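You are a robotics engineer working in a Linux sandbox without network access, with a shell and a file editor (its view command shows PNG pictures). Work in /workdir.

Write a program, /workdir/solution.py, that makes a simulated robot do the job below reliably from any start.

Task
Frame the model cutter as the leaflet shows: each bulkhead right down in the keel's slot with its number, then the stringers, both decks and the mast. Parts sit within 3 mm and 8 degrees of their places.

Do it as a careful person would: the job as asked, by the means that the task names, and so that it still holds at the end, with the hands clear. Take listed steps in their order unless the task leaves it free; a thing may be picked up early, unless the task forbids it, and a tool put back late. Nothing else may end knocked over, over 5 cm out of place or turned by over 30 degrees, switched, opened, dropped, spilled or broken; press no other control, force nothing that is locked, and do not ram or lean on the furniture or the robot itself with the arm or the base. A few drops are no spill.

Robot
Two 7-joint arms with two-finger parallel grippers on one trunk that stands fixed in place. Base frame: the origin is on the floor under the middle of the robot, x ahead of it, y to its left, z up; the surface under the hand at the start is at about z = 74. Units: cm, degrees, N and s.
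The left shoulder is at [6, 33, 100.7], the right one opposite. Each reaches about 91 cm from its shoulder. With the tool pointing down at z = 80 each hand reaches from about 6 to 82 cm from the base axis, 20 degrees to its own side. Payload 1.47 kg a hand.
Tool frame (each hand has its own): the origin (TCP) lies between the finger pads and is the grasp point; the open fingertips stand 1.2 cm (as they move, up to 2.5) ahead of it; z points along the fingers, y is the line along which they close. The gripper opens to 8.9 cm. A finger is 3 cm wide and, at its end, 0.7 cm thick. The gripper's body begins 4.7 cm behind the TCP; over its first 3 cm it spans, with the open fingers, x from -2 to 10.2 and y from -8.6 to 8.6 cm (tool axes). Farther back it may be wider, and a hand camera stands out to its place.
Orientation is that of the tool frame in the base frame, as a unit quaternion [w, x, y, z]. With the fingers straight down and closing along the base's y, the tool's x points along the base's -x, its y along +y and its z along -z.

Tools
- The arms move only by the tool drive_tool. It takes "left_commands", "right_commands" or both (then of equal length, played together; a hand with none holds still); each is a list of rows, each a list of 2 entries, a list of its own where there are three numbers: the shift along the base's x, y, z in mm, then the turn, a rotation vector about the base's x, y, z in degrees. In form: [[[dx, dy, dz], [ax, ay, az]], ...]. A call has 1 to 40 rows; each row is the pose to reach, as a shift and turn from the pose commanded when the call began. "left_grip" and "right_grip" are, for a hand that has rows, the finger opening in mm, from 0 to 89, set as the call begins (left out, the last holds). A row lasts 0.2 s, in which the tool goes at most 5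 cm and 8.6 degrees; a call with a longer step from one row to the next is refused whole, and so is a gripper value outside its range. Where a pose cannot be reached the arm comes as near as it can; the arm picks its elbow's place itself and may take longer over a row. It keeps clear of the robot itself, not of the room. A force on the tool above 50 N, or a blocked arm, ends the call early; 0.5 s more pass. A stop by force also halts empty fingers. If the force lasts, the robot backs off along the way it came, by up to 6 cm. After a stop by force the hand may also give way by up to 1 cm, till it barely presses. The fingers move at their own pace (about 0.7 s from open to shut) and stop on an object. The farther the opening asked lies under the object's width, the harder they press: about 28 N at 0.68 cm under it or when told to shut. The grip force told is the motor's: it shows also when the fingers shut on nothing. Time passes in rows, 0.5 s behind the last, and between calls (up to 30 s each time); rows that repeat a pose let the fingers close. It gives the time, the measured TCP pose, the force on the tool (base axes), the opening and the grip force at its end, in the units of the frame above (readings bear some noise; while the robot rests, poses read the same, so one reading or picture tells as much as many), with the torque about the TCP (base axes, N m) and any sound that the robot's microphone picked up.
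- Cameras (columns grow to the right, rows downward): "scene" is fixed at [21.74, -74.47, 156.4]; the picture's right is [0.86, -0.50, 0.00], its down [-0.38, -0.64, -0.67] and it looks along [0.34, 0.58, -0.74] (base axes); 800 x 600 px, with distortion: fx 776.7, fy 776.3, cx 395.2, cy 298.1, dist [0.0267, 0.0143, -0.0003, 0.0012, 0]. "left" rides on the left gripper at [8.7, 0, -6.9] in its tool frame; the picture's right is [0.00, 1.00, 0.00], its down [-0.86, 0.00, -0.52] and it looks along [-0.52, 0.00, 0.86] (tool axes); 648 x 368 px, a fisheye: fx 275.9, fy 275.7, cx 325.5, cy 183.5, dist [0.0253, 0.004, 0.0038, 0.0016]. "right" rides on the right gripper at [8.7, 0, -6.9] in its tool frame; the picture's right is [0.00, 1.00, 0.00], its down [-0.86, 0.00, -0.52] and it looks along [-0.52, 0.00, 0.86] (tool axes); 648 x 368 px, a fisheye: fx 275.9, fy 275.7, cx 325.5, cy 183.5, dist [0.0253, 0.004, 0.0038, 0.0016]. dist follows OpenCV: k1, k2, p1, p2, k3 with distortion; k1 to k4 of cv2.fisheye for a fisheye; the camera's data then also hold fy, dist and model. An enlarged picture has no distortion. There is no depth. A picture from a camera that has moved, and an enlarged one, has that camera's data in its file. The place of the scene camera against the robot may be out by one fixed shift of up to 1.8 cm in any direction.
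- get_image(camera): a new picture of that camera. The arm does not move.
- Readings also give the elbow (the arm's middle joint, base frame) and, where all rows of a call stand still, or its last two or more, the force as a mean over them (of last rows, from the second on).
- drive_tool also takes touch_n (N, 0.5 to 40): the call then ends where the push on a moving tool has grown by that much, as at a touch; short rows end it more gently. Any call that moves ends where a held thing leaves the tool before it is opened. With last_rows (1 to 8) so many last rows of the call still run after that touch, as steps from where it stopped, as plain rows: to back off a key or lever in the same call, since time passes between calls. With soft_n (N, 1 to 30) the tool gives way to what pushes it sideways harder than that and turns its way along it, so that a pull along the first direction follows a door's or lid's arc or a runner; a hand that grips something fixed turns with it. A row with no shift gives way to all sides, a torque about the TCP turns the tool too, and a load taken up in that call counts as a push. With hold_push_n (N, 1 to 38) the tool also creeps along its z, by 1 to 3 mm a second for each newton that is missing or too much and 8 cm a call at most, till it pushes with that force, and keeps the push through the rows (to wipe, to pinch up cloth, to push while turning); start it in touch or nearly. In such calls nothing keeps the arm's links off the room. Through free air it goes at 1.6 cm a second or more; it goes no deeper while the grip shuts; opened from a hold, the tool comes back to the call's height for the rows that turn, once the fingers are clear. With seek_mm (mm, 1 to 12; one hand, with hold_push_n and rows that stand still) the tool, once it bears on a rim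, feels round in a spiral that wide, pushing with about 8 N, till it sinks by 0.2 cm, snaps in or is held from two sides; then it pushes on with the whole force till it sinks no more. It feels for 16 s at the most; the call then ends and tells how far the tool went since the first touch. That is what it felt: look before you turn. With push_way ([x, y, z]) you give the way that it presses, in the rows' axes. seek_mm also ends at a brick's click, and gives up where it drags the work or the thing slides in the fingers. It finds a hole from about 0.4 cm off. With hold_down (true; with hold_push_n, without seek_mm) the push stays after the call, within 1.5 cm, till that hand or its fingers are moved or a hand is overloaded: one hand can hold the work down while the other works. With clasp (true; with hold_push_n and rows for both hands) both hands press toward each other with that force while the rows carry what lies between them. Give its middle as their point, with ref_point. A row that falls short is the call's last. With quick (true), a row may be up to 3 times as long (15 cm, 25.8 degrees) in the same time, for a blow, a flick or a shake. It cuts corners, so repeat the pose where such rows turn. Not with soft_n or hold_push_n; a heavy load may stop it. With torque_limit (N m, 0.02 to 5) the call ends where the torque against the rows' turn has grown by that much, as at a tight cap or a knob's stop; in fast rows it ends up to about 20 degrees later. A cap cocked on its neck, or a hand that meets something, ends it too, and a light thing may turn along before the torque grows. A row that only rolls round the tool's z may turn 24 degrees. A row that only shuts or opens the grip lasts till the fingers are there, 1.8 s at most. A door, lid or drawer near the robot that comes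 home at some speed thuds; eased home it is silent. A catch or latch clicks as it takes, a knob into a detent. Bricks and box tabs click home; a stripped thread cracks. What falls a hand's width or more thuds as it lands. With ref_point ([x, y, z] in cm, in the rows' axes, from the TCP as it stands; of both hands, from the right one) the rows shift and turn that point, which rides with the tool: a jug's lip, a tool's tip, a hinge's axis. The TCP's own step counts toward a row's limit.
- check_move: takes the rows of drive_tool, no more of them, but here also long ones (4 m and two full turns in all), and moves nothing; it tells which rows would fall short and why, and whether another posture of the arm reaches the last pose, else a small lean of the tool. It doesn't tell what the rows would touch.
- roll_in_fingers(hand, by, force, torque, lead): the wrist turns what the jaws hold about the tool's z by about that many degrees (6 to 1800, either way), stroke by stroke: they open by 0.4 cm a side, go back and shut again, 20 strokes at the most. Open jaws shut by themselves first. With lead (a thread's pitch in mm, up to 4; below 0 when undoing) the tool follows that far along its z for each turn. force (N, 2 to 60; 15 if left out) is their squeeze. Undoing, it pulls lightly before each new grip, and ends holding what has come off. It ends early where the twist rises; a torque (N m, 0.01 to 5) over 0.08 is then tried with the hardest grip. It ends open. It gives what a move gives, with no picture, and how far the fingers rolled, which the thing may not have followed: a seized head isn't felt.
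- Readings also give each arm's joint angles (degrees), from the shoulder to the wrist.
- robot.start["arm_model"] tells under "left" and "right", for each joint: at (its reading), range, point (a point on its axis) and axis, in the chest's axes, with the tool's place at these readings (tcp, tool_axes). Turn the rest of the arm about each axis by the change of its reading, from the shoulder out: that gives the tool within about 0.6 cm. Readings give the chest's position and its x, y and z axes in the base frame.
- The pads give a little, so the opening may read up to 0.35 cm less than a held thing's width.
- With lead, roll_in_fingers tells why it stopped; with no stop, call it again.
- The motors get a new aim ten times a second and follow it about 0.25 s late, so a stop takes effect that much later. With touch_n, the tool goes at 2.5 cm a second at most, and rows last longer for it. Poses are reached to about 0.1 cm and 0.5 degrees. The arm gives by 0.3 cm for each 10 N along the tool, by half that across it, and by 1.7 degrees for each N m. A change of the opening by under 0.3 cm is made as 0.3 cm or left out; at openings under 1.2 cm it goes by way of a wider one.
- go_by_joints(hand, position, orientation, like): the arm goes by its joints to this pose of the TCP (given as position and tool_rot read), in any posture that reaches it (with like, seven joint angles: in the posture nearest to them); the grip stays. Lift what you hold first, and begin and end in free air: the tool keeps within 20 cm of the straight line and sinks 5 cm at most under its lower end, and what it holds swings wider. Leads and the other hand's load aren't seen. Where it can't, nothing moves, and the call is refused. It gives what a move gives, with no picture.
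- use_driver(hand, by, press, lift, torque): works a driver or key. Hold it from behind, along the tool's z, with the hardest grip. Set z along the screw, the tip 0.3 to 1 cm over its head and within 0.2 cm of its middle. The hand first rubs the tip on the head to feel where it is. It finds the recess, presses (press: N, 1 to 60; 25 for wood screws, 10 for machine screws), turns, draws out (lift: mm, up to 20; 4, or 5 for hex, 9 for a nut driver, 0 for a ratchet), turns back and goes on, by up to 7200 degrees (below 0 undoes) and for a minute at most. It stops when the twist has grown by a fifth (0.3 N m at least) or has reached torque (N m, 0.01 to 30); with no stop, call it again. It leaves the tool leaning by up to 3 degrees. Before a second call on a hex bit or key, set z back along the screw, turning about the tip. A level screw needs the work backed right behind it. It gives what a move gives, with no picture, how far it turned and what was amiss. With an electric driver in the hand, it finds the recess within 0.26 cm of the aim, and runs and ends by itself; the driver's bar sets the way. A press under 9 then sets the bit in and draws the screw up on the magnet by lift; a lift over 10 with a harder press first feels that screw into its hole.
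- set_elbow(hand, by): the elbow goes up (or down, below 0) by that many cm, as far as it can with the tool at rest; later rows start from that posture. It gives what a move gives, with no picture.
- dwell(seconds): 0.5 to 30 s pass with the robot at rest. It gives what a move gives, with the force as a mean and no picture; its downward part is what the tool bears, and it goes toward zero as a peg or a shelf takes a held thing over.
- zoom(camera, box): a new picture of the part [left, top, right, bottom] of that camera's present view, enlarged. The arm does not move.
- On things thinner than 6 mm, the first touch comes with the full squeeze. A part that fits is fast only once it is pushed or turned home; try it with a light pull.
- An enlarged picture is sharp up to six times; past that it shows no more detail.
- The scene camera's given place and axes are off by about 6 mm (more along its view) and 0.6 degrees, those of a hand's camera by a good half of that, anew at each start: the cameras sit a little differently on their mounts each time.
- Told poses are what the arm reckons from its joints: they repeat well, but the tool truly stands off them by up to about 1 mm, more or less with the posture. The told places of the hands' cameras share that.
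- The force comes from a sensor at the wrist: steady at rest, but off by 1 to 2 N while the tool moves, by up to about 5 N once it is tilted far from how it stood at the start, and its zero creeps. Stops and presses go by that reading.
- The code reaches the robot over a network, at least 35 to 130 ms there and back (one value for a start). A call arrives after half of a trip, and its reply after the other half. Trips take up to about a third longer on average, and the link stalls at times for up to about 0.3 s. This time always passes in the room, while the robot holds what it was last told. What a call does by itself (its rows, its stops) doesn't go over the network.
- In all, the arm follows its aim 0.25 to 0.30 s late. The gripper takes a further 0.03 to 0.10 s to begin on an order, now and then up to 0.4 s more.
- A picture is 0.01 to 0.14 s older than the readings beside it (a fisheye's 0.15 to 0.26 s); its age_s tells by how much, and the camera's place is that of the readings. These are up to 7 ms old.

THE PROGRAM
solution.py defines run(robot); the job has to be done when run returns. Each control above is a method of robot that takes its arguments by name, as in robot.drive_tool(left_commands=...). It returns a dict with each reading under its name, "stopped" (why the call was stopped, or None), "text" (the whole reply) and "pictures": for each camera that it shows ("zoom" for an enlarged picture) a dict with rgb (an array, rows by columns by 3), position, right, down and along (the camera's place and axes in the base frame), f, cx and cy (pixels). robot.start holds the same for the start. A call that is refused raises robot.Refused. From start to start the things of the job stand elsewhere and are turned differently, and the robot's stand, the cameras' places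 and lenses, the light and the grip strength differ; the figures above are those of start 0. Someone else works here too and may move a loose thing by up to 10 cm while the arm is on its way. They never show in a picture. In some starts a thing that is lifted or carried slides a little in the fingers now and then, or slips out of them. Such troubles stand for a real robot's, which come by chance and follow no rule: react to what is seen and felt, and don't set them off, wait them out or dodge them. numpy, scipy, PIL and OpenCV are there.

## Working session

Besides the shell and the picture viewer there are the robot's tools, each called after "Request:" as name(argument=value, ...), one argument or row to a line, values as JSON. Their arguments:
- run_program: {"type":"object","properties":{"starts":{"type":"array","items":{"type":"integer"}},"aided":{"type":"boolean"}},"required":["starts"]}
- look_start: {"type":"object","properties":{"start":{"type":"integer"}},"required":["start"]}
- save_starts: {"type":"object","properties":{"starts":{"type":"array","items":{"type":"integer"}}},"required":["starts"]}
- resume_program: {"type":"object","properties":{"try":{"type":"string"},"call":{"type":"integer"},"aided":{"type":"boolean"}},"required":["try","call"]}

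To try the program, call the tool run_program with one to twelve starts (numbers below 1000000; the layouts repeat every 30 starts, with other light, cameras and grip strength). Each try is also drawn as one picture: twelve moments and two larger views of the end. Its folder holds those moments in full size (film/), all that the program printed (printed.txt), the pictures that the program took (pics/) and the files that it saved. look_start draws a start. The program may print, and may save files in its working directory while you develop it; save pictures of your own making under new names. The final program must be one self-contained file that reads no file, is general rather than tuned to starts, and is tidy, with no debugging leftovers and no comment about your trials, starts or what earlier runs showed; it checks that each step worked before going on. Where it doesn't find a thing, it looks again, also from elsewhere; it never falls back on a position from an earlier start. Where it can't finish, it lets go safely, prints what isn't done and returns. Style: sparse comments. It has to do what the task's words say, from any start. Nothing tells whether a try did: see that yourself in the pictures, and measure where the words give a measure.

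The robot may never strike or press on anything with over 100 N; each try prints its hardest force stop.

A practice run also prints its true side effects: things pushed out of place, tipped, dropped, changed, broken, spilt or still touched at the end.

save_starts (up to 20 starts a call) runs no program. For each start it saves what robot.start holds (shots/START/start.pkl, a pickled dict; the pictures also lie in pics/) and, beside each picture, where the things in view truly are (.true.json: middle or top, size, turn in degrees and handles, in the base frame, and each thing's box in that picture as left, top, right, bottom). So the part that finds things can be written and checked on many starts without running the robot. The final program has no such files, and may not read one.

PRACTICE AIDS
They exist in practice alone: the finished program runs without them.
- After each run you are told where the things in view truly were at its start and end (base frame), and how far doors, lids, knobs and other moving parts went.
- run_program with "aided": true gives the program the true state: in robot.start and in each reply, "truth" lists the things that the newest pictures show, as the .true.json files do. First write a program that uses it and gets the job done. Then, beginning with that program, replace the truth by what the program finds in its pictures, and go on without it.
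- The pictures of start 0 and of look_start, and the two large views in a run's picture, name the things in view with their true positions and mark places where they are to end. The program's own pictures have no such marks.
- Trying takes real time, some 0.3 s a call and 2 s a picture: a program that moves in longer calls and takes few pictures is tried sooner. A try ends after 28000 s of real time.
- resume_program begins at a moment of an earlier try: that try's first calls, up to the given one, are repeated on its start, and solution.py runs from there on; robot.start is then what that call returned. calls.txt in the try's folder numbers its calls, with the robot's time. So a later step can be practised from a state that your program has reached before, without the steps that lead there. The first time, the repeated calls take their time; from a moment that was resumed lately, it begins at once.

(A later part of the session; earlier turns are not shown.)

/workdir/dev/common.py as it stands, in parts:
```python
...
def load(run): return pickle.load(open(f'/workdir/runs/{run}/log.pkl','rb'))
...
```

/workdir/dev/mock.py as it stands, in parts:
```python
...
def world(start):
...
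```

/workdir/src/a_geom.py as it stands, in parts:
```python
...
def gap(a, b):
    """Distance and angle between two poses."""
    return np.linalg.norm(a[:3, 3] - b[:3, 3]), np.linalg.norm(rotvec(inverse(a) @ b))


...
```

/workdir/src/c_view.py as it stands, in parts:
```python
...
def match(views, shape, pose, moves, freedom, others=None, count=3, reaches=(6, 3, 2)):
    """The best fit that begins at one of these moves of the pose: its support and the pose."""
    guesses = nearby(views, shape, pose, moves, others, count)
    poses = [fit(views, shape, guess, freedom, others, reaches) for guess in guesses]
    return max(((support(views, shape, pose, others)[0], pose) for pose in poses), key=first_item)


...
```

```bash
cd /workdir && cat src/h_push.py; sed -n 298,348p src/c_view.py; cat dev/rec.py dev/full.py dev/common.py dev/why.py
```

```text
# ---------------------------------------------------------------- pushing a fallen part into the open

STRIDE = 0.5
TILTS = {step: np.array([np.eye(3)] + [turn((x, y, 0), step)[:3, :3] for x, y in circle(0, 0, 1, 8)]) for step in (4, 1)}
PUSHERS = [(2, 0), (2, 180), (0, 90), (0, 270), (0, 0), (0, 180)]


def leeway(boxes, pose, way, points):
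    """How far boxes that are given in the frame `pose` can go this way before they meet each of the points."""
    enter, leave = -np.inf, np.inf
    for (offset, half), ray in zip(box_offsets(boxes, pose, points, np.inf), np.float32(way @ pose[:3, :3] + 1e-9)):
        enter, leave = np.maximum(enter, offset / ray - half / abs(ray)), np.minimum(leave, offset / ray + half / abs(ray))
    return np.where((enter < leave) & (leave > 0), enter, np.inf).min(0)


class Relief:
    """The height of the table and of the things that stand on it, millimetre by millimetre."""

    def __init__(self, things):
        self.heights = np.full((1200, 1200), TABLE, np.float32)
        solids = [apply(frame, np.r_[np.c_[outline, np.full(len(outline), low)], np.c_[outline, np.full(len(outline), high)]])
                  for frame, outline, low, high in together(things).solids]
        for corners in sorted(solids, key=lambda corners: corners[:, 2].max()):
            cv2.fillConvexPoly(self.heights, cv2.convexHull(self.cells(corners)), corners[:, 2].max())

    @staticmethod
    def cells(points):
        return np.clip(np.int32(10 * (points[..., :2] + (0, 75))), 0, 1199)

    def depth(self, points):
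        cells = self.cells(points)
        return (self.heights[cells[..., 1], cells[..., 0]] - points[..., 2]).max(-1)

    def rested(self, pose, cloud):
        """The pose in which a body with these points comes to lie, tilting about its middle."""
        for tilts in TILTS.values():
            best = None
            while best != 0:
                points = apply(pose, cloud)
                middle = points.mean(0)
                depths = self.depth((points - middle) @ tilts.transpose(0, 2, 1) + middle)
                best = np.argmin(depths + 0.01 * (np.arange(9) > 0))
                pose = shift(z=depths[best]) @ about(middle, frame_of((0, 0, 0), tilts[best].T)) @ pose
        return pose


class Push(Plan):
    """The ways of pushing a part that no hand can take, with the fingertips behind it."""

    def __init__(self, bench, part):
        super().__init__(bench, part)
        standing = [thing for thing in bench.known(part) if thing.holder is None]
        self.relief, self.aloft = Relief(standing), together(bench.known(part, *standing))
        self.tall = self.points[self.points[:, 2] > TABLE + 5]
        middle = part.cloud.mean(0)
        self.cloud = middle + (part.cloud[::2] - middle) * 0.95
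        self.tried = [bearing for centre, bearing in part.pushed if np.linalg.norm(centre - part.centre) < 1.5]

    def track(self, way):
        """The poses that the part goes through when it is pushed this way, as far as it can go."""
        poses, back = [self.pose], max(self.bench.overreach(apply(self.pose, self.cloud)), 0)
        while len(poses) < 28 / STRIDE:
            pose = shift(*STRIDE * way) @ poses[-1]
            points = apply(pose, self.cloud)
            if (self.relief.depth(points) > 0.55 or self.bench.overreach(points) > back + 0.5
                    or cv2.pointPolygonTest(self.bench.ground, points.mean(0)[:2], True) < -2):
                break
            poses.append(self.relief.rested(pose, self.cloud))
        path = np.concatenate([apply(pose, self.cloud) for pose in poses])
        snags = self.aloft.hides(path, path + 0.001).reshape(len(poses), -1).sum(1)
        return poses[:np.argmax(np.r_[snags, np.inf] > snags[0] + 2)]

    def hands(self, way, level):
        """Openings and poses of the hand with its fingertips at this height behind the part, the steadiest first."""
        cloud = apply(self.pose, self.part.cloud)
        rear = cloud.mean(0) + ((cloud - cloud.mean(0)) @ way).min() * way
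        rays = (rear - self.tall) * (1, 1, 0)
        away = unit(rays[np.linalg.norm(rays, axis=1).argmin()])
        if self.bench.overreach(rear) > -2:
            away = -X
        roll = way * np.sign(np.cross(Z, away) @ way)
        leans = [np.eye(4)] + [turn(axis, lean) for lean in (16, 32, 48) for axis in (roll, np.cross(Z, away))]
        for lean, aside, (opening, yaw) in itertools.product(leans, (0, 1.2, -1.2), PUSHERS):
            boxes, attitude = hand_boxes(opening), lean @ downward(heading(way) + yaw)
            tips = apply(attitude, box_corners(boxes[-8:]))
            tip = np.r_[tips[tips[:, 2] < tips[:, 2].min() + 0.5, :2].mean(0), tips[:, 2].min()]
            pose = shift(*np.r_[rear[:2], level] - tip - 9 * way + aside * np.cross(Z, way)) @ attitude
            room = leeway(boxes, pose, way, cloud)
            if room.min() < 16 and leeway(boxes, shift(z=0.2) @ pose, way, cloud).min() < room.min() + 0.25:
                start = shift(*(room.min() - 0.6) * way) @ pose
                if all(self.free(boxes, shift(z=up) @ start, 0.12, self.beyond) for up in (0, 2, 5)):
                    yield opening, start, room.argmin()

    def pushes(self, way):
        """For ever longer pushes this way: the part's poses, the arm, its opening and its first and last poses."""
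        poses, done = self.track(way), 3
        cloud = apply(self.pose, self.part.cloud)
        along, across = (cloud - cloud.mean(0)) @ way, (cloud - cloud.mean(0)) @ np.cross(Z, way)
        rear = cloud[(along < along[np.abs(across) < 1].min() + 0.4) & (np.abs(across) < 1), 2].max()
        for level in sorted({max(rear - overlap, TABLE + 0.17) for overlap in (3, 1, 0.35)}):
            for opening, start, touched in self.hands(way, level) if done < len(poses) else ():
                boxes = hand_boxes(opening)
                room = leeway(boxes + ((-0.12,), (0.12,)), start, way, self.points).min()
                rim = self.part.cloud[np.linalg.norm(cloud - cloud[touched], axis=1) < 0.6]
                for count in range(done + 1, len(poses) + 1, 2):
                    length = 0.6 + (apply(poses[count - 1], rim) - apply(self.pose, rim)).mean(0) @ way
                    end = shift(*length * way) @ start
                    if (length > room or apply(poses[count - 2], rim)[:, 2].max() < level + 0.1
                            or not self.free(boxes, shift(z=3) @ end, 0.12, self.beyond)):
                        break
                    arms = [arm for arm in self.bench.arms if arm.reaches(start, end, shift(z=HOVER) @ start)]
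                    if not arms:
                        break
                    done = count + 1
                    yield poses[:count], (arms[0], opening, start, end)
                if done >= len(poses):
                    return

    def openness(self, pose):
        """How much room there is for a hand round the part."""
        centre = apply(pose, self.part.middle)
        return (min(np.linalg.norm((self.tall - centre)[:, :2], axis=1).min(), 3 - self.bench.overreach(centre), 10)
                + min(np.linalg.norm((self.points - centre)[:, :2], axis=1).min(), 6) / 2)

    def best(self, least):
        """The shortest push after which the part can be taken, else one that gives it more room; or None."""
        bearings = [heading(stand.pose[:3, 0]) + turned for stand in (self.bench.keel, self.bench.rack) for turned in (0, 180)]
        bearings += list(bearings[0] + np.r_[-5, 5, 175, 185, 18:163:24, 198:343:24])
        bearings = [bearing for bearing in bearings if all(abs(wrap(bearing - old)) > 20 for old in self.tried)]
        pushes = [push for bearing in bearings for push in self.pushes(apply(turn(Z, bearing), X))]
        self.count = len(pushes), sum(len(self.track(apply(turn(Z, b), X))) > 3 for b in bearings)  # dev
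        for poses, push in sorted(pushes, key=lambda push: len(push[0])):
            if all(Plan(self.bench, self.part, squared(self.part, pose)).takeable() for pose in poses[:-4:-2]):
                self.why = 'T'  # dev
                return push
        gains = [(self.openness(poses[-1]) - self.openness(self.pose) + 0.02 * len(poses), push) for poses, push in pushes]
        gain, push = max(gains + [(least, None)], key=first_item)
        self.why = f'G{gain:.1f}'  # dev
        return push

    def tipping(self):
        """For a bulkhead that leans steeply: an arm, a pose with its shut fingertips on the rim, and the move; or None."""
        normal = self.pose[:3, 1] * np.sign(self.pose[2, 1])
        if self.part not in self.bench.bulkheads or not 0.1 < normal[2] < 0.6:
            return None
        move = (6.4 * normal[2] + 2) * unit(normal * (1, 1, 0))
        hand, cloud = hand_boxes(0), apply(self.pose, self.part.cloud)
        order = np.argsort(np.linalg.norm((cloud - cloud.mean(0))[:, :2], axis=1) - 2 * cloud[:, 2])
        offsets = [(0, 0), (0, 0.45), (0, -0.45), (1.3, 0), (-1.3, 0)]
        for offset, point, yaw in itertools.product(offsets, cloud[order[:80:4]], range(0, 360, 45)):
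            pose = shift(*point) @ downward(heading(move) + yaw) @ shift(*offset, -tip_length(0))
            if (clearance(hand, shift(z=0.15) @ pose, cloud) > 0
                    and all(self.free(hand, shift(*share * move) @ pose, 0.12) for share in np.linspace(0, 1, 6))):
                for arm in self.bench.arms:
                    if arm.reaches(pose, shift(*move) @ pose, shift(z=HOVER) @ pose):
                        return arm, pose, move
        return None


def clear_edges(view, hues, uv, size):
    """How clearly an edge of such wood runs within `size` pixels of these, for normals 15 degrees apart."""
    gradients, maps = view.edges_of(hues), []
    for angle in np.radians(np.arange(0, 180, 15)):
        across = np.abs(np.abs(gradients) + (gradients * np.exp(-2j * angle)).real).astype(np.float32) / 2
        strength = np.maximum(np.sqrt(across) - 2 * np.sqrt(np.abs(np.abs(gradients) - across)), 0)
        clear = sample(cv2.dilate(strength ** 2 / (strength ** 2 + 25), np.ones((size, size), np.uint8)), uv)
        maps.append((100 * (clear - 0.6 * cv2.blur(clear, (13, 13)))).astype(np.int16))
    return maps


def scan(view, part, point, count=30):
    """Likely poses of a part that lies any way round, on or a little over the table near the point."""
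    eye, middle = view.pose[:3, 3], part.middle
    radius, distance = np.linalg.norm(part.corners - middle, axis=1).max(), np.linalg.norm(point - eye)
    camera = turned(view.pose, swivel(view.pose[:3, 2], point - eye))
    cell = np.clip(radius / 27, 0.16, 0.3) / distance
    rim, size = int(1.4 * radius / distance / cell) + 2, 2 * int(0.36 / cell)
    steps = (np.arange(size + 2 * rim) - size / 2 - rim) * cell
    offsets = np.stack(np.broadcast_arrays(steps[:, None], steps[None], 0), -1)
    angles = np.linalg.norm(offsets, axis=-1, keepdims=True)
    rays = (np.sin(angles) * unit(offsets) + np.cos(angles) * Z) @ camera[:3, :3].T
    maps = clear_edges(view, part.hues, view.project(eye + rays), int(0.9 * cell * view.picture["f"]) * 2 + 1)
    rays = rays[rim:-rim, rim:-rim]
    ranges = {}
    for far in distance * 1.11 ** np.arange(-3, 4):
        possible = np.abs(eye[2] + far * rays[..., 2] - TABLE - 5.3) < 5.3 + 0.05 * far
        rows, columns = np.nonzero(possible)
        if len(rows) > 50:
            window = slice(rows.min(), rows.max() + 1), slice(columns.min(), columns.max() + 1)
            ranges[far] = window, possible[window]
    peaks = []
    for direction in sphere(150, part.symmetries):
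        facing = swivel(direction, -Z)
        edges = part.shape.seen(middle + distance * direction)
        if len(edges) < 20:
            continue
        local, along = apply(facing, edges[:, 0] - middle), apply(facing, edges[:, 1]) @ (1, 1j, 0)
        lengths = np.cumsum(np.abs(along))
        some = np.searchsorted(lengths, (np.arange(44) + 0.5) / 44 * lengths[-1])
        points, normals = local[some] @ (1, 1j, 0) * distance / (distance + local[some, 2]), 1j * along[some]
        bulk = (0.5 + cv2.contourArea(cv2.convexHull(np.float32(local[:, :2]))) / radius ** 2) ** 0.3
        for roll in np.arange(0, 360, np.clip(45 / radius, 3, 12)):
            spin = np.exp(1j * np.radians(roll))
            layers = [maps[k] for k in np.round(np.angle(normals * spin, deg=True) / 15).astype(int) % 12]
            for far, ((rows, columns), possible) in ranges.items():
                cells = points * spin / far / cell + (rim + rows.start + 0.5) + 1j * (rim + columns.start + 0.5)
                score = np.zeros(possible.shape, np.int16)
                for layer, i, j in zip(layers, cells.real.astype(int).tolist(), cells.imag.astype(int).tolist()):


import pickle as _pk, time as _time, sys as _sys, traceback as _tb
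LOG=[]; WORLD=[]
_look=Arm.look
def _rec(self,points=None,tag=None):
    v=_look(self,points)
    f=_sys._getframe(1)
    while f.f_code.co_name.startswith('<'): f=f.f_back
    b=WORLD[0]; o=b.other(self)
    LOG.append(dict(tag=tag or f.f_code.co_name,hand=self.side,pic=v.picture,told=v.told,mount=self.mount.copy(),tool=self.pose,opening=self.opening,time=self.readings['time'],truth=self.readings.get('truth'),
        world={t.name:(t.pose,getattr(t.holder,'name',getattr(t.holder,'side',None))) for t in b.known()},other=(o.pose,o.opening),points=points))
    return v
Arm.look=_rec
def save(): _pk.dump(LOG,open('log.pkl','wb'))
np.set_printoptions(precision=2,suppress=True,linewidth=200,legacy='1.25')
def show(T): return np.r_[T[:3,3],rotvec(T)]
def _fmt(x):
    if isinstance(x,tuple): return '('+' '.join(map(_fmt,x))+')'
    if isinstance(x,np.ndarray): return '['+' '.join(f'{v:.2f}'.rstrip('0').rstrip('.') for v in x.ravel())+']'
    return f'{x:.2f}' if isinstance(x,float) else str(x)
def note(*a):
    open('notes.txt','a').write(f'[{len(LOG)-1} {WORLD[0].right.readings["time"]:.0f}] '+' '.join(map(_fmt,a))[:260]+'\n')
def with_drops(b,drops,seed):
    """drops: {part name: [modes]}; a mode is lift, way or hover."""
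    rng=np.random.default_rng(seed); travel=b.travel; grasp=b.grasp
    def let_go(arm,part,mode):
        note('DROP',part.name,mode,part.centre); arm.grip(arm.opening+1.5); arm.grip(0); raise Trouble('dropped for the test')
    def _grasp(arm,part,grip):
        ok=grasp(arm,part,grip)
        if ok and drops.get(part.name,[0])[:1]==['lift'] and b.other(arm).opening>8:
            drops[part.name].pop(0); arm.move(shift(rng.uniform(-.5,.5),rng.uniform(-.5,.5),0)@shift(z=rng.uniform(5,9))@arm.aim) if not arm.move(shift(z=3)@arm.aim) else 0; let_go(arm,part,'lift')
        return ok
    def _travel(arm,goal):
        for part in b.on(arm):
            if drops.get(part.name):
                mode=drops[part.name].pop(0)
                if mode=='way':
                    s=rng.uniform(.05,.95); a=arm.aim; g=turned(a,turn(s*rotvec(goal@inverse(a)))); g[:3,3]=a[:3,3]+s*(goal-a)[:3,3]
                    g=shift(z=CRUISE-apply(g,box_corners(b.outline(arm)))[:,2].min())@g
                    if arm.reaches(g): goal=g
                travel(arm,goal); let_go(arm,part,mode)
        return travel(arm,goal)
    b.travel=_travel; b.grasp=_grasp
def dev_run(robot,job):
    b=Builder(robot); WORLD.append(b); t0=_time.process_time()
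    try: job(b)
    except Trouble as t: print('GAVE UP',t)
    except Exception: print(_tb.format_exc()[-700:])
    except Budget: print("OVER BUDGET")
    finally: save(); print(len(LOG),'pics',round(_time.process_time()-t0),'s cpu')
class Budget(BaseException): pass
BUDGET=[260]
_rec0=Arm.look
def _rec1(self,points=None):
    if len(LOG)>BUDGET[0]: raise Budget
    f=_sys._getframe(1)
    while f.f_code.co_name.startswith('<'): f=f.f_back
    return _rec0(self,points,f.f_code.co_name)
Arm.look=_rec1
_run=run
def run(robot):
    t0=_time.process_time()
    try: _run(robot)
    except Exception: print(_tb.format_exc()[-700:])
    except Budget: print("OVER BUDGET")
    finally: save(); print(len(LOG),'pics',round(_time.process_time()-t0),'s cpu')
import pickle,sys,os,time,glob
for f in sorted(glob.glob('/workdir/src/[a-z]_*.py')): exec(compile(open(f).read(),f,'exec'))
np.set_printoptions(precision=3,suppress=True,linewidth=170)
def load(run): return pickle.load(open(f'/workdir/runs/{run}/log.pkl','rb'))
def draw(view,shape,pose,others=None,s=1.5,im=None,crop=None):
    if im is None: im=cv2.resize((255*(view.rgb/255)**.7).astype(np.uint8),None,fx=s,fy=s,interpolation=cv2.INTER_CUBIC)
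    e,uv,n=view.trace(shape,pose,others); off,w=view.snap(uv,n,2)
    for p,o,ww in zip(uv,off,w):
        c=(0,255,0) if abs(o)<1 and ww>.3 else (255,0,0)
        cv2.circle(im,tuple((((p+.5)*s-.5)*16).astype(int)),12,c,-1,cv2.LINE_AA,4)
    return im
def grid(ims,cols,f='/workdir/dev/m.png',maxw=2000):
    h=max(i.shape[0] for i in ims);w=max(i.shape[1] for i in ims);rows=-(-len(ims)//cols)
    W=np.zeros((h*rows,w*cols,3),np.uint8)
    for k,i in enumerate(ims): W[k//cols*h:k//cols*h+i.shape[0],k%cols*w:k%cols*w+i.shape[1]]=i
    if W.shape[1]>maxw: W=cv2.resize(W,None,fx=maxw/W.shape[1],fy=maxw/W.shape[1],interpolation=cv2.INTER_AREA)
    cv2.imwrite(f,W[...,::-1])
def ortho(view,frame,ra,rb,s=60):
    ga=np.arange(ra[0],ra[1],1/s); gb=np.arange(rb[1],rb[0],-1/s)
    P=np.stack(np.broadcast_arrays(ga[None],gb[:,None],0.),-1)
    uv=view.project(apply(frame,P)).astype(np.float32)
    return cv2.remap(view.rgb,uv,None,cv2.INTER_CUBIC),view.covers(uv,1)
def ruled(im,ra,rb,s,step=1.):
    im=(255*(np.clip(im,0,255)/255.)**.7).astype(np.uint8); ov=im.copy()
    for x in np.arange(np.ceil(ra[0]),ra[1],step):
        a=int(round((x-ra[0])*s)); cv2.line(ov,(a,0),(a,im.shape[0]),(0,255,255),1)
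        for i in (im,ov): cv2.putText(i,f'{x:g}',(a+2,12),0,.4,(255,255,0))
    for y in np.arange(np.ceil(rb[0]),rb[1],step):
        a=int(round((rb[1]-y)*s)); cv2.line(ov,(0,a),(im.shape[1],a),(0,255,255),1)
        for i in (im,ov): cv2.putText(i,f'{y:g}',(2,a-2),0,.4,(255,255,0))
    return cv2.addWeighted(im,.7,ov,.3,0)
def shape_fit(views,poses,build,q,keys,reach=2,rounds=2,verbose=True):
    """Refines the parameters of a shape, the views and poses held fixed."""
    q=dict(q)
    for _ in range(rounds):
        s=build(q); counts=[]
        orig=Shape._edge
        def rec(self,a,b,f,g,w=1):
            r=orig(self,a,b,f,g,w); counts.append(len(r)); return r
        Shape._edge=rec; s=build(q); Shape._edge=orig
        def again(qq):
            it=iter(counts)
            def fixed(self,a,b,f,g,w=1):
                n=next(it); rows=np.empty((n,4,3)); rows[:,0]=a+(np.arange(n)[:,None]+.5)/n*(b-a); rows[:,1:]=unit(b-a),f,g; return rows
            Shape._edge=fixed; r=build(qq); Shape._edge=orig; return r.edges[:,0]
        P0=s.edges[:,0]; D=np.stack([(again({**q,k:q[k]+1e-3})-P0)/1e-3 for k in keys],-1)
        idx={tuple(r.ravel().round(6)):i for i,r in enumerate(s.edges)}
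        F=[]
        for v,T in zip(views,poses):
            e,uv,n=v.trace(s,T); off,w=v.snap(uv,n,reach)
            F.append((np.array([idx[tuple(r.ravel().round(6))] for r in e],int),n,(uv*n).sum(1)+off,w))
        def res(x):
            P=P0+D@x
            return np.concatenate([(v.project(apply(T,P[i]))*n).sum(1)-t for v,T,(i,n,t,w) in zip(views,poses,F)]),np.concatenate([f[3] for f in F])
        x=solve(res,np.zeros(len(keys)),np.full(len(keys),.3),reach/2)
        for k,d in zip(keys,x): q[k]+=d
    if verbose: print({k:round(float(q[k]),3) for k in keys})
    return q
def calib(views,shape,pose,mount,reaches=(12,8,4,2),prior=None):
    prior=vec(2,2,.01,.01,.01,3, .5,.5,.5,.6,.6,.6) if prior is None else prior
    x=np.zeros(12); m0=mount.copy()
    for reach in reaches:
        mount[:]=m0@twist(x[6:]); F=[pairs(v,shape,pose@twist(x[:6]),None,reach) for v in views]
        def res(x):
            mount[:]=m0@twist(x[6:]); T=pose@twist(x[:6])
            return np.concatenate([(v.project(apply(T,p))*n).sum(1)-t for v,(p,n,t,w) in zip(views,F)]),np.concatenate([f[3] for f in F])
        x=solve(res,x,prior,reach/2)
    mount[:]=m0@twist(x[6:])
    return pose@twist(x[:6])
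def show(T): return np.r_[T[:3,3],rotvec(T)]
import json
def truth(s):
    T={}
    for c in ('scene','left','right'):
        for t in json.load(open(f'/workdir/shots/{s%30}/pics/000_{c}.true.json'))['things']: T[(t['name'],tuple(t['centre']))]=t
    return list(T.values())
def fingers_of(e):
    f=Shape()
    for low,high in hand_boxes(e['opening'])[-8:]: f.block(rectangle(low[0]-.1,high[0]+.1,low[1]-.06,high[1]+.06),low[2],high[2]+.1)
    return Shape().add(f,e['tool'])
def view_of(e): return View(e['pic'],e.get('told',camera_frame(e['pic'])),e['mount'],fingers_of(e))
exec(open('/workdir/dev/mock.py').read())
def world_at(run,idx):
    L=load(run); e=L[idx]; b=world(int(run.split('start')[1])%30)
    hold={'keel':b.keel,'rack':b.rack,'left':b.left,'right':b.right,None:None}
    a=hold[e['hand']]; set_pose(a,e['tool'],opening=e['opening']); set_pose(b.other(a),e['other'][0],opening=e['other'][1])
    for t in [b.keel,b.rack]+b.parts:
        if t.name in e['world']: p,h=e['world'][t.name]; t.put(p,hold[h])
        else: t.holder=t.offset=None
    return b
def why(b,part):
    plan=Plan(b,part); from collections import Counter; C=Counter(); best=[]
    for g in part.grips:
        pose=part.pose@g.tool
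        if tilt(pose)>62: C['tilt']+=1; continue
        bx=closing_boxes(g.width,GAPE); p=pose@shift(z=-.25)
        c=clearance(bx,p,plan.points); z=apply(p,box_corners(bx))[:,2].min()-TABLE
        best.append((min(c,z),g.cost,g.width,tilt(pose),c,z))
        if z<.1: C['table']+=1
        elif c<.1: C['clear']+=1
        elif not plan.free(hand_boxes(8.9),pose@shift(z=-HOVER),.5,3): C['hover']+=1
        elif not any(plan.can_take(a,g) for a in b.arms): C['reach']+=1
        else: C['ok']+=1
    print(part.name,dict(C)); print(np.array(sorted(best,reverse=True)[:5]))
if __name__=='__main__' and len(sys.argv)==1:
  for idx,n,p in ((48,2,[44.98,-13.57,76.53,-66.8,-73.65,73.54]),(55,3,[61.83,-12.68,81.3,-0.48,126.87,-127.27]),(62,4,[49.41,-14.63,76.75,-72.94,-12.57,43.13])):
    b=world_at('017_start6',idx); part=b.bulkheads[n-1]; part.put(twist(np.array(p))); print(part.pose[:3]); why(b,part)
```

```bash
cd /workdir && cat dev/lw2.py; echo ------; cat dev/lw3.py; echo ------; cat dev/mock.py; echo -----; cat dev/t.py; echo -----; cat dev/sub.py; echo ----; cat dev/arms.py; echo ---; cat dev/mkres.py; echo; cat dev/sb.py
```

```text
exec(open('/workdir/dev/common.py').read())
S=pickle.load(open('/workdir/dev/rods.pkl','rb'))
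shapes={f'bulkhead {n}':bulkhead_shape(n) for n in BULKHEADS}
shapes.update({'first stringer':stringer_shape(),'second stringer':stringer_shape(),'mast':mast_shape(),'keel':keel_shape(),'rack':rack_shape(),
 'fore deck':deck_shape([(-3.7, 0.8), (-1.1, 2.5), (3.7, 3.8)], 1.75),'aft deck':deck_shape([(-3.5, 4.4), (1.3, 3.4), (3.5, 2.6)], -1.55)})
def scen(e):
    s=Shape()
    if e['tag'] in('insert','review'):
        for k,(T,h) in e['world'].items():
            if k!=e['name'] and k!='rack': s.add(shapes[k],T,False)
    if e['tag']=='measure': s.add(blocks(hand_boxes(e['other'][1])),e['other'][0])
    return s
def borne(views,shape,pose,others,within):
    hits=[]
    for view in views:
        _,uv,normal=view.trace(shape,pose,others); offset,weight=view.snap(uv,normal,max(within,2)); hits.append((np.abs(offset)<within)&(weight>.3))
    return np.concatenate(hits)
sh=stringer_shape(); ends=sh.across(X); R=[]
steps=spread(8,.1)
for run,i,e in S[int(sys.argv[1])::2]:
    v=view_of(e); o=scen(e); out=[]
    for s in steps:
        T=e['part']@shift(s); a=borne([v],sh,T,o,2.5); b=borne([v],ends,T,o,2.5); out.append((a.sum(),len(a),b.sum(),len(b)))
    R.append((run,i,e['tag'],np.array(out)))
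pickle.dump(R,open(f'/workdir/dev/lw{sys.argv[1]}.pkl','wb'))
------
import pickle,numpy as np
np.set_printoptions(precision=2,suppress=True,linewidth=200)
R=sorted(pickle.load(open('dev/lw0.pkl','rb'))+pickle.load(open('dev/lw1.pkl','rb')),key=lambda r:r[:2])
steps=np.arange(-80,81)*.1
from collections import Counter,defaultdict
C=defaultdict(Counter); odd=defaultdict(list)
for run,i,tag,o in R:
    m=(o[:,0]-.4*o[:,1])+1.5*(o[:,2]-.4*o[:,3]); near=np.abs(steps)<.25; k=m.argmax(); k0=np.where(near,m,-999).argmax(); margin=m[k]-m[k0]
    e=o[k0]; conf=e[3]>0 and e[2]>=.4*e[3]
    C[tag][('conf' if conf else 'noend' if e[3]==0 else 'miss', 'far' if margin>5 else 'ok')]+=1
    if margin>3 or (e[3]>0 and not conf): odd[run].append(f'{i}{tag[:3]}:{steps[k]:.1f}+{margin:.0f}({e[2]}/{e[3]})')
for t in C: print(t,dict(C[t]))
for r in odd: print(r,' '.join(odd[r])[:700])
------
exec(open('/workdir/dev/common.py').read())
LOG=[{},{}]
VERB=False
def note(*a):
    if VERB: print(*a)
WORDS='one two three four five six seven eight nine'.split()
class Fake:
    class Refused(Exception): pass
    def __init__(s,start): s.start=pickle.load(open(f'/workdir/shots/{start}/start.pkl','rb'))
def set_pose(arm,goal,angles=None,opening=None):
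    x,y,z,w=Rotation.from_matrix(goal[:3,:3]).as_quat()
    arm.readings[arm.side+'_position']=goal[:3,3].copy(); arm.readings[arm.side+'_tool_rot']=[w,x,y,z]; arm.aim=goal
    a=angles if angles is not None else arm.chain.posture(goal)
    if a is not None: arm.readings[arm.side+'_joint angles']=a
    if opening is not None: arm.readings[arm.side+'_gripper_width']=opening
def _move(s,goal,opening=None,**k): set_pose(s,goal,opening=opening)
Arm.move=_move
Arm.swing=lambda s,goal,angles: set_pose(s,goal,angles)
def _grip(s,o): s.readings[s.side+'_gripper_width']=o
Arm.grip=_grip
def world(start):
    b=Builder(Fake(start)); T=truth(start); by=lambda n:[t for t in T if n in t['name']]
    def place(thing,t,holder=None,yaw=0):
        R=turn(Z,t['yaw']+yaw); p=shift(*t['centre'])@R@shift(*-thing.middle); p[2,3]=t['foot_top_z'][0]-thing.corners[:,2].min(); thing.put(p,holder)
    place(b.keel,by('cutter keel')[0])
    at={n:shift(x,y,0.8+BULKHEADS[n][1]) for x,col in zip((-11.8,0,11.8),((6,3,7),(1,9,2),(8,4,5))) for y,n in zip((-4.8,0,4.8),col)}
    if by('bulkhead rack'): place(b.rack,by('bulkhead rack')[0])
    else:
        n=[n for n in at if by('number '+WORDS[n-1])][0]; place(b.bulkheads[n-1],by('number '+WORDS[n-1])[0]); b.rack.put(b.bulkheads[n-1].pose@inverse(at[n]))
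    for n,p in enumerate(b.bulkheads,1): p.put(b.rack.pose@at[n],b.rack)
    b.mast.put(b.rack.pose@SOCKET,b.rack)
    for p,t in zip(b.stringers,by('stringer')): place(p,t)
    for p,n,dy in zip(b.decks,('fore deck','aft deck'),(26,-28)):
        if by(n): place(p,by(n)[0])
        else: p.put(flat(b.rack.pose[0,3],b.rack.pose[1,3]+dy,TABLE,start*50))
    def grasp(arm,part,grip):
        set_pose(arm,part.pose@grip.tool,opening=grip.width); part.holder,part.offset=arm,inverse(grip.tool); part.gripped=part.offset; part.measured=False; b.trail.append(f'{arm.side[0]}{grip.cost:.1f}/{tilt(arm.pose):.0f}'); return True
    def measure(arm,part):
        helper=b.other(arm); ok=b.viewpoint(helper,part.centre,28,sorted(heading(arm.pose[:3,1])+np.arange(0,360,30),key=lambda y:abs(wrap(y-heading(part.centre-helper.shoulder))))[:5],22)
        b.trail.append('m' if ok else 'NOVIEW'); part.in_doubt=False; part.measured=True
    b.ground=cv2.convexHull(np.float32(b.obstacles()[:,:2])); b.corner=b.ground.min((0,1))-(2.5,1.5); b.trail=[]; b.grasp=grasp; b.measure=measure
    b.locate=b.steady=b.sight=b.seated=lambda *a:True
    return b
Arm.look=lambda s,p=None: None
def carry(b,part,n=8):
    b.trail=[]; t=time.time()
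    try:
        for _ in range(n):
            b.advance(part)
            if part.holder is b.keel: break
    except Trouble as e: b.trail.append('FAIL '+str(e))
    return ','.join(b.trail)+(f' {time.time()-t:.0f}s' if time.time()-t>5 else '')
-----
exec(open('/workdir/dev/mock.py').read())
for s in map(int,sys.argv[1:]):
    try: b=world(s)
    except IndexError: print(s,'no truth'); continue
    print(s,' '.join(carry(b,p) for p in b.parts),flush=True)
-----
def sub(f,a,b):
    f='/workdir/src/'+f if '/' not in f else f
    s=open(f).read(); assert s.count(a)==1,(f,a,s.count(a)); open(f,'w').write(s.replace(a,b))
def between(f,a,b,new):
    f='/workdir/src/'+f if '/' not in f else f
    s=open(f).read(); i=s.index(a); j=s.index(b,i) if b else len(s); open(f,'w').write(s[:i]+new+s[j:])
----
exec(open('/workdir/dev/mock.py').read())
b=world(4); A={a.side:a for a in b.arms}
L=load('031_start64'); e=L[80]
print(e['hand'],show(e['tool']),show(e['other'][0]))
for a,T in ((A[e['hand']],e['tool']),(b.other(A[e['hand']]),e['other'][0])):
    q=a.chain.posture(T); print(a.side,q); print(a.chain.forward(q)[1])
print(A['left'].chain.forward(vec(47.1,10.9,10.1,102.5,-32.5,47.9,-100.7))[1])
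print(show(A['left'].chain.forward(vec(42.4,-2.6,7.6,105.9,-26.9,61,-89))[0]))
print(A['left'].chain.forward(vec(42.4,-2.6,7.6,105.9,-26.9,61,-89))[1])
---
# usage: mkres.py run:idx:"job expr" ...   builds solution.py for resume_program and prints the calls
import sys,pickle,base64,zlib,glob,numpy as np
S={}
for a in sys.argv[1:]:
    run,idx,job=a.split(':',2); L=pickle.load(open(f'/workdir/runs/{run}/log.pkl','rb')); e=L[int(idx)]
    st=pickle.load(open(f'/workdir/runs/{run}/start.pkl','rb')) if glob.glob(f'/workdir/runs/{run}/start.pkl') else None
    if st is None:
        n=int(run.split('start')[1]); st=pickle.load(open(f'/workdir/shots/{n}/start.pkl','rb'))
    st={k:v for k,v in st.items() if k not in('text','truth')}
    st['pictures']={k:{**p,'rgb':np.zeros_like(p['rgb'])} for k,p in st['pictures'].items() if k!='scene'}
    mounts={x['hand']:x['mount'] for x in L[:int(idx)+1]}
    first=next(x for x in L if len(x['world'])==16)
    S[round(e['time'],1)]=(st,mounts,first['world'],e['world'],job)
    calls=[l.split() for l in open(f'/workdir/runs/{run}/calls.txt')]
    print(run,min(calls,key=lambda c:(abs(float(c[1])-e['time']),c[3] not in('zoom','get_image'))),e['time'])
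src=''.join(open(f).read() for f in sorted(glob.glob('/workdir/src/*.py')))+open('/workdir/dev/rec.py').read()
src+=f'''
import base64,zlib
STATES=_pk.loads(zlib.decompress(base64.b64decode({base64.b64encode(zlib.compress(pickle.dumps(S,4)))!r})))
def run(robot):
    st,mounts,first,world,job=STATES[min(STATES,key=lambda t:abs(t-robot.start['time']))]
    class R:
        start=st
        def __getattr__(s,k): return getattr(robot,k)
    def go(b):
        b.right.readings.update(robot.start); hold=dict(keel=b.keel,rack=b.rack,left=b.left,right=b.right)
        for a in b.arms: a.aim=a.pose; a.mount[:]=mounts[a.side]
        for W in (first,world):
            for t in [b.keel,b.rack]+b.parts:
                if t.name in W: t.put(W[t.name][0],hold.get(W[t.name][1]))
                else: t.lose()
            b.widen_ground()
            if W is first: b.corner=b.ground.min((0,1))-(2.5,1.5)
        exec(job)
    dev_run(R(),go)
'''
open('/workdir/solution.py','w').write(src)

# sb.py cols run:idx ...  stringer outline overlays
exec(open('/workdir/dev/common.py').read())
ims=[]
for a in sys.argv[2:]:
    run,i=a.split(':'); e=load(run)[int(i)]; v=view_of(e)
    im=np.ascontiguousarray((255*(e['pic']['rgb']/255)**.7).astype(np.uint8))
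    P=[(e['part'],(0,255,0))] if 'stringer' in e.get('name','') else [(w[0],(255,255,0)) for k,w in e['world'].items() if 'stringer' in k]
    for T,c in P:
        ed,uv,n=v.trace(stringer_shape(),T); off,w=v.snap(uv,n,2)
        for p,o,ww in zip(uv,off,w): cv2.circle(im,tuple(p.round().astype(int).tolist()),2,c if abs(o)<1 and ww>.3 else (255,0,0),-1)
    cv2.putText(im,a[4:]+' '+e['tag'],(5,20),0,.6,(0,255,255),2); ims.append(im)
grid(ims,int(sys.argv[1]))
```

```bash
cd /workdir && grep -n "stringer\|measure\|short\|TROUBLE" runs/031_start82/notes.txt | cut -c1-230 | sed -n 1,70p
```

```text
11:[13 87]  spot first stringer 0.91802984 0.95 [71.06 12.76 74.07 0.04 0.03 -44.11]
12:[13 87]  spot first stringer 0.90547186 0.94 [71.04 12.76 74.09 0.02 -0.05 135.84]
13:[13 87]  spot first stringer 0.7694953 0.93 [68.95 -48.32 74.1 -0.02 0.01 -6.72]
14:[13 87]  spot first stringer 0.7563843 0.94 [68.95 -48.32 74.09 -0.02 0.03 173.42]
15:[13 87]  spot first stringer 0.69457465 0.22 [47.06 29.65 74.15 -0.01 0.01 89.55]
16:[14 87]  spot second stringer 0.7694953 0.93 [68.95 -48.32 74.1 -0.02 0.01 -6.72]
17:[14 87]  spot second stringer 0.7563843 0.94 [68.95 -48.32 74.09 -0.02 0.03 173.42]
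18:[14 87]  spot second stringer 0.69457465 0.22 [47.06 29.65 74.15 -0.01 0.01 89.55]
31:[21 127] measure bulkhead 1 0.95 0.98 [-0.02 -0.01 -0.01 0.01 0.02 -0.12] (0.76 86) (0.95 151) [0.02 -0.01 0.25 -0.08 0.21 -0.12]
67:[36 300] measure bulkhead 4 0.93 0.91 [-0.02 -0.05 -0.02 0.03 -0.03 -0.09] (0.71 166) (0.91 363) [0.03 -0.01 0.6 0.06 -0.05 -0.05]
139:[62 600] PICK first stringer left 3.80 0.80 [-10.01 -0 3.02 -176.07 -0 -37.42] 24.00
140:[63 614] locate first stringer 0.83 [0.06 -0 -0 0 0 -0.09]
142:[66 641]   identify first stringer 2 0.98 [71.12 12.82 73.97 1.37 -0.52 -44.07]
143:[66 641] TROUBLE the first stringer was not as it had been
144:[66 641] PICK first stringer left 3.80 0.80 [-10.01 0 3.02 0 156 0] 24.00
145:[67 658] locate first stringer 0.51 [-0.04 -0.02 -0 0.01 0.02 -0.21]
147:[70 686]   identify first stringer 2 0.97 [71.13 12.84 73.91 1.33 -0.55 -44.12]
148:[70 686] TROUBLE the first stringer was not as it had been
149:[70 686] PICK first stringer left 5.80 0.80 [-10.01 -0 3.02 -176.07 -0 -37.42] 24.00
150:[71 700] locate first stringer 0.84 [-0.03 -0.06 -0 0 -0 -0.07]
152:[74 727]   identify first stringer 2 0.97 [71.14 12.84 73.93 1.21 -0.39 -44.09]
153:[74 727] TROUBLE the first stringer was not as it had been
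154:[74 727] PICK second stringer right 0.67 0.80 [2 0 2.63 0 180 0] 0.00
155:[75 737] locate second stringer 0.99 [0.01 -0.04 0 0 -0.02 0.08]
157:[76 753] held second stringer 0.43 [0 -0.02 0.54 -0.01 -0.01 0.03]
159:[78 760] measure second stringer 0.93 0.92 [-0.01 0.01 -0.03 0.02 0.01 -0.06] (0.18 73) (0.34 210) [-0.62 0.04 2.37 0.28 5.33 0.11]
160:[80 774] measure second stringer 0.93 0.92 [-0.05 0.01 -0.01 0.02 -0 -0.02] (0.44 63) (0.48 143) [0.49 -0.02 0.03 0 -0.72 -0.07]
161:[80 774] PASS second stringer 3.80 0.80 [10.01 -0 -1.62 -37.42 0 176.07] [43.96 4.66 96.77 60.16 -46.72 71.53]
162:[81 791] held second stringer 0.42 [-0 0 0 -0.02 -0 0.08]
163:[82 796] locate second stringer 0.68 [0.01 0.03 0 0.02 -0 -0.04]
166:[83 828] held second stringer 0.75 [-0.34 0.03 0.74 -0.02 0.03 0.02]
168:[85 835] measure second stringer 0.94 0.88 [-0.01 -0.03 -0.02 0.03 -0 0.14] (0.61 66) (0.42 176) [0.35 -0.01 0.14 0.22 -0.13 0.34]
169:[86 844] held second stringer 0.68 [-0.04 -0 0.09 0 -0.07 0]
171:[87 848] held second stringer 0.61 [-0 -0 0.01 0 -0.11 -0]
174:[89 860] measure second stringer 0.95 0.88 [-0 -0.06 -0.02 0.03 0.01 0.14] (0.59 66) (0.43 179) [0.32 -0 0.13 0.29 -0.2 0.12]
175:[90 869] held second stringer 0.69 [-0.07 -0.01 0.16 -0.02 -0.05 0.02]
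177:[91 873] held second stringer 0.63 [-0 -0.02 0 -0.03 -0.1 0.03]
180:[93 886] measure second stringer 0.95 0.87 [0 -0.03 -0.03 0.03 -0 0.12] (0.61 66) (0.46 182) [-1.32 -0.01 -0.59 0.25 -0.05 0.06]
181:[93 886] PASS second stringer 0.67 0.80 [2 0 2.63 0 180 0] [43.96 4.66 96.76 59.74 -46.83 71.42]
183:[94 906] held second stringer 0.84 [-0 -0.01 0.01 -0.03 -0.17 0.01]
184:[95 911] locate second stringer 0.50 [-0 -0.07 -0 0 0 -0.1]
185:[97 922] measure second stringer 0.86 0.83 [0.03 0.02 -0.02 0.01 0.03 0.17] (0.58 109) (0.39 163) [-0.28 -0.01 -0.25 -0.27 -0.5 -0.22]
186:[97 922] PASS second stringer 0.67 0.80 [2 0 2.63 0 180 0] [43.96 4.66 96.76 60.02 -46.78 71.37]
187:[98 930] held second stringer 0.83 [-0 0.01 0.02 0.06 -0.25 -0.07]
188:[99 935] locate second stringer 0.55 [-0 -0.06 -0 0 0 0.03]
190:[100 959] held second stringer 0.48 [-0 -0.01 0.35 -0 -0.03 0.01]
192:[102 966] measure second stringer 0.92 0.90 [0.02 -0.02 -0.03 0.03 0.01 -0.04] (0.24 72) (0.35 185) [-0.56 0.04 2.13 0.04 -0.62 -0.01]
193:[104 978] measure second stringer 0.92 0.91 [0.03 -0 -0.01 0.01 -0.01 -0.02] (0.56 72) (0.45 130) [-0.82 -0 0 -0.18 -0.93 -0.03]
194:[104 978] PASS second stringer 3.80 0.80 [10.01 -0 -1.62 -37.42 0 176.07] [43.96 4.65 96.75 58.37 -46.7 73.1]
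195:[105 996] held second stringer 0.55 [-0 -0.02 0 -0.01 0.01 0.12]
196:[106 1001] locate second stringer 0.86 [-0 0.05 -0 -0.03 0 0.07]
199:[107 1032] held second stringer 0.66 [-0.56 0.03 1.25 -0.03 0.11 0.05]
201:[109 1039] measure second stringer 0.95 0.87 [0.06 -0.03 -0.01 0.04 -0.01 0.14] (0.60 68) (0.52 165) [-0.37 -0.01 -0.63 0.11 -2.79 0.14]
202:[109 1039] PASS second stringer 0.67 0.80 [2 0 2.63 0 180 0] [43.96 4.65 96.75 58.06 -46.73 73.18]
204:[110 1061] held second stringer 0.87 [-0 -0 0.01 0.01 -0.18 -0.02]
205:[111 1066] locate second stringer 0.59 [0.07 -0.06 -0 0 -0.01 -0.05]
207:[112 1089] held second stringer 0.60 [-0 -0.02 0.93 -0.01 0.02 0.03]
209:[114 1096] measure second stringer 0.90 0.91 [0.01 -0.03 -0.03 0.03 0 -0.05] (0.51 70) (0.28 162) [-0.49 0.01 1.13 0.06 -9.53 0.11]
210:[116 1108] measure second stringer 0.91 0.92 [-0.03 -0.03 -0.02 0.02 -0 -0.02] (0.64 73) (0.48 131) [-0.88 -0 0.07 -0.25 -0.75 -0.07]
211:[116 1108] PASS second stringer 3.80 0.80 [-10.01 0 -1.62 0 24 0] [43.76 4.64 96.83 9.62 90.65 -104.45]
212:[117 1123] held second stringer 0.53 [-0 -0.02 0.01 0.01 -0.13 -0.03]
213:[118 1128] locate second stringer 0.67 [0.39 -0.06 -0.18 -0.04 0 -0.09]
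215:[120 1151] measure second stringer 0.00 0.93 [-0 -0.06 -0.02 0.01 0.01 -0.05] (0.67 76) (0.58 192) [-0.75 -0.03 -0.01 -0.13 0.34 0.09]
216:[120 1151] PASS second stringer 3.80 0.80 [10.01 -0 -1.62 -37.42 0 176.07] [43.96 4.65 96.73 57.02 -46.66 74.32]
217:[121 1165] held second stringer 0.69 [-0.16 0.02 -0.06 0 -0 0.01]
218:[122 1170] locate second stringer 0.89 [-0 0.06 -0 -0.04 -0 0.09]
221:[123 1202] held second stringer 0.71 [-0.32 0.02 0.71 -0.02 -0.02 0.03]
223:[125 1209] measure second stringer 0.95 0.86 [0.03 0.02 -0.02 0.04 -0.01 0.11] (0.60 68) (0.57 176) [0.42 -0 0.19 0.45 -0.99 0.14]
224:[126 1218] held second stringer 0.67 [-0.38 0.03 0.81 -0.05 0.12 0.06]
226:[127 1222] held second stringer 0.66 [-0 0 0 -0.01 -0.07 0.02]
```

```bash
cd /workdir && ls runs | tr '\n' ' ' | cut -c1-3000; echo; grep -h "short" runs/03*/notes.txt | head -12; python3 dev/arms.py
```

```text
002_start1 004_start2 005_start29 006_start24 007_start17 008_start0 008_start1 008_start13 008_start14 008_start16 008_start22 008_start24 008_start27 008_start3 008_start5 008_start7 008_start8 009_start16 009_start22 010_start16 011_start0 012_start0 013_start16 013_start24 014_start0 014_start1 014_start2 014_start3 014_start4 014_start5 014_start6 014_start7 015_start16 015_start4 015_start7 016_start4 016_start7 017_start1 017_start6 018_start22 018_start3 018_start4 018_start7 019_start3 020_start1 020_start14 020_start16 020_start22 020_start3 020_start4 021_start1 021_start12 021_start19 021_start25 021_start27 021_start3 021_start4 021_start9 022_start12 023_start9 024_start0 025_start0 026_start32 026_start35 026_start36 026_start40 026_start41 026_start43 026_start45 026_start46 026_start47 026_start50 026_start52 026_start56 027_start31 027_start34 027_start37 027_start46 027_start49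 027_start51 027_start53 027_start57 027_start58 027_start59 027_start76 027_start80 029_start37 030_start37 031_start106 031_start30 031_start33 031_start38 031_start39 031_start44 031_start48 031_start54 031_start61 031_start64 031_start67 031_start82 

[64 626] short None [0.89 1.84 -0.41 -0.04 0.21 -0.06] [66.3 10.6 -0.6 94.8 -21.7 67.6 -104.9]
[66 619] short None [0.9 2.08 -0.34 -0.07 -0.15 -0.07] [64.4 10.5 2.9 94.8 -23 68.9 -101.6]
[81 728] short None [0.94 1.99 -0.31 0.02 0.08 -0.01] [65.5 10.7 1.6 94.7 -22.5 68.7 -102]
[87 778] short stopped in row 3 (right hand): the held thing left the tool; the commanded pose is now the measured one [-27.82 -24.02 2.7 -0.35 -0.03 95.33] [-28.6 -31.7 -1.3 156.9 -0.9 54.3 -27.5]
[92 828] short None [1.14 1.97 -0.42 -0.01 -0.04 0.14] [60.1 14.4 1.7 90.2 -22.1 67.3 -107.9]
[64 619] short None [1.04 1.77 -0.4 0.1 0.31 0.03] [56 11.4 3.2 94 -22.1 66.5 -107.4]
[71 709] short None [1.22 1.17 -0.5 -0.25 0.21 -0.17] [41.5 31.2 2.8 67.1 -18.3 67.1 -129.8]
[96 834] short None [1.55 2.47 -1.33 -0.3 -0.07 -0.01] [54.8 31.1 2.4 73 -27.5 54.9 -109.4]
[106 900] short None [1.51 2.48 -1.44 -0.07 0.27 -0.12] [55.2 31.2 1.8 72.5 -26.6 55 -109.6]
[116 965] short None [1.49 2.32 -1.25 0.03 -0.17 -0.09] [55.2 31.4 1.7 72.6 -27 54.6 -109.5]
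[126 1030] short None [1.47 2.4 -1.31 -0.08 0.03 -0.15] [55 31.5 2 72.3 -26.8 55 -109.6]
[136 1093] short None [1.61 2.49 -1.38 -0.02 0.16 0.07] [55.1 31 2 72.9 -26.8 54.8 -109.6]
left [ 45.34  -14.36  102.86   -6.042 149.03  -10.379] [ 59.62  -10.58   93.09  123.92  130.394   0.   ]
left [  56.26    10.724    0.     102.711  -29.915   46.97  -102.221]
[[  5.987  32.992 100.69 ]
 [  5.987  32.992 100.69 ]
 [  9.013  28.459 129.475]
 [ 11.887  24.171 128.505]
 [ 31.064  -4.516 121.987]
 [ 31.064  -4.516 121.987]
 [ 37.697 -12.73  115.629]]
right [ 22.728  22.924   0.     92.766  -0.12   64.252 -70.131]
[[  6.013 -33.008 100.69 ]
 [  6.013 -33.008 100.69 ]
 [ 16.537 -28.593 127.675]
 [ 21.001 -26.725 125.629]
 [ 52.562 -13.49  117.764]
 [ 52.562 -13.49  117.764]
 [ 59.587 -10.562 108.069]]
[[  5.987  32.992 100.69 ]
 [  5.987  32.992 100.69 ]
 [  9.756  28.933 129.458]
 [ 12.546  24.591 128.487]
 [ 31.174  -4.483 122.093]
 [ 31.174  -4.483 122.093]
 [ 37.638 -12.756 115.639]]
[ 46.536  -2.789 110.073 -40.286 145.181  -8.008]
[[  5.987  32.992 100.69 ]
 [  5.987  32.992 100.69 ]
 [  5.001  33.885 129.956]
 [  8.38   29.872 130.2  ]
 [ 30.967   2.985 129.842]
 [ 30.967   2.985 129.842]
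 [ 39.13   -3.295 123.074]]
```

```bash
cd /workdir && cat > dev/ar2.py <<'EOF'
exec(open('/workdir/dev/mock.py').read())
import re
b=world(4); A={a.side:a for a in b.arms}
R=[]
for d in sorted(glob.glob('/workdir/runs/02[6-9]*')+glob.glob('/workdir/runs/03*')):
    run=os.path.basename(d)
    try: L=load(run)
    except Exception: continue
    shorts={}
    for l in open(d+'/notes.txt'):
        m=re.match(r'\[(\d+) \d+\] short None \[(.*?)\] \[(.*?)\]',l)
        if m: shorts[int(m[1])]=(np.array(m[2].split(),float),np.array(m[3].split(),float))
    for i in range(1,len(L)):
        if L[i]['tag']=='measure' and L[i-1]['tag']=='measure' and L[i]['hand']!=L[i-1]['hand'] and gap(L[i]['tool'],L[i-1]['other'][0])[0]<.05 and 'told' in L[i] and L[i]['opening']>8:
            e=L[i]; s=shorts.get(i-2)
            R.append((run,i,e['hand'],e['tool'],e['other'][0],e['other'][1],s))
    del L
pickle.dump(R,open('/workdir/dev/ar2.pkl','wb')); print(len(R),sum(r[-1] is not None for r in R))
EOF
timeout 550 python3 dev/ar2.py
```

```text
171 72
```

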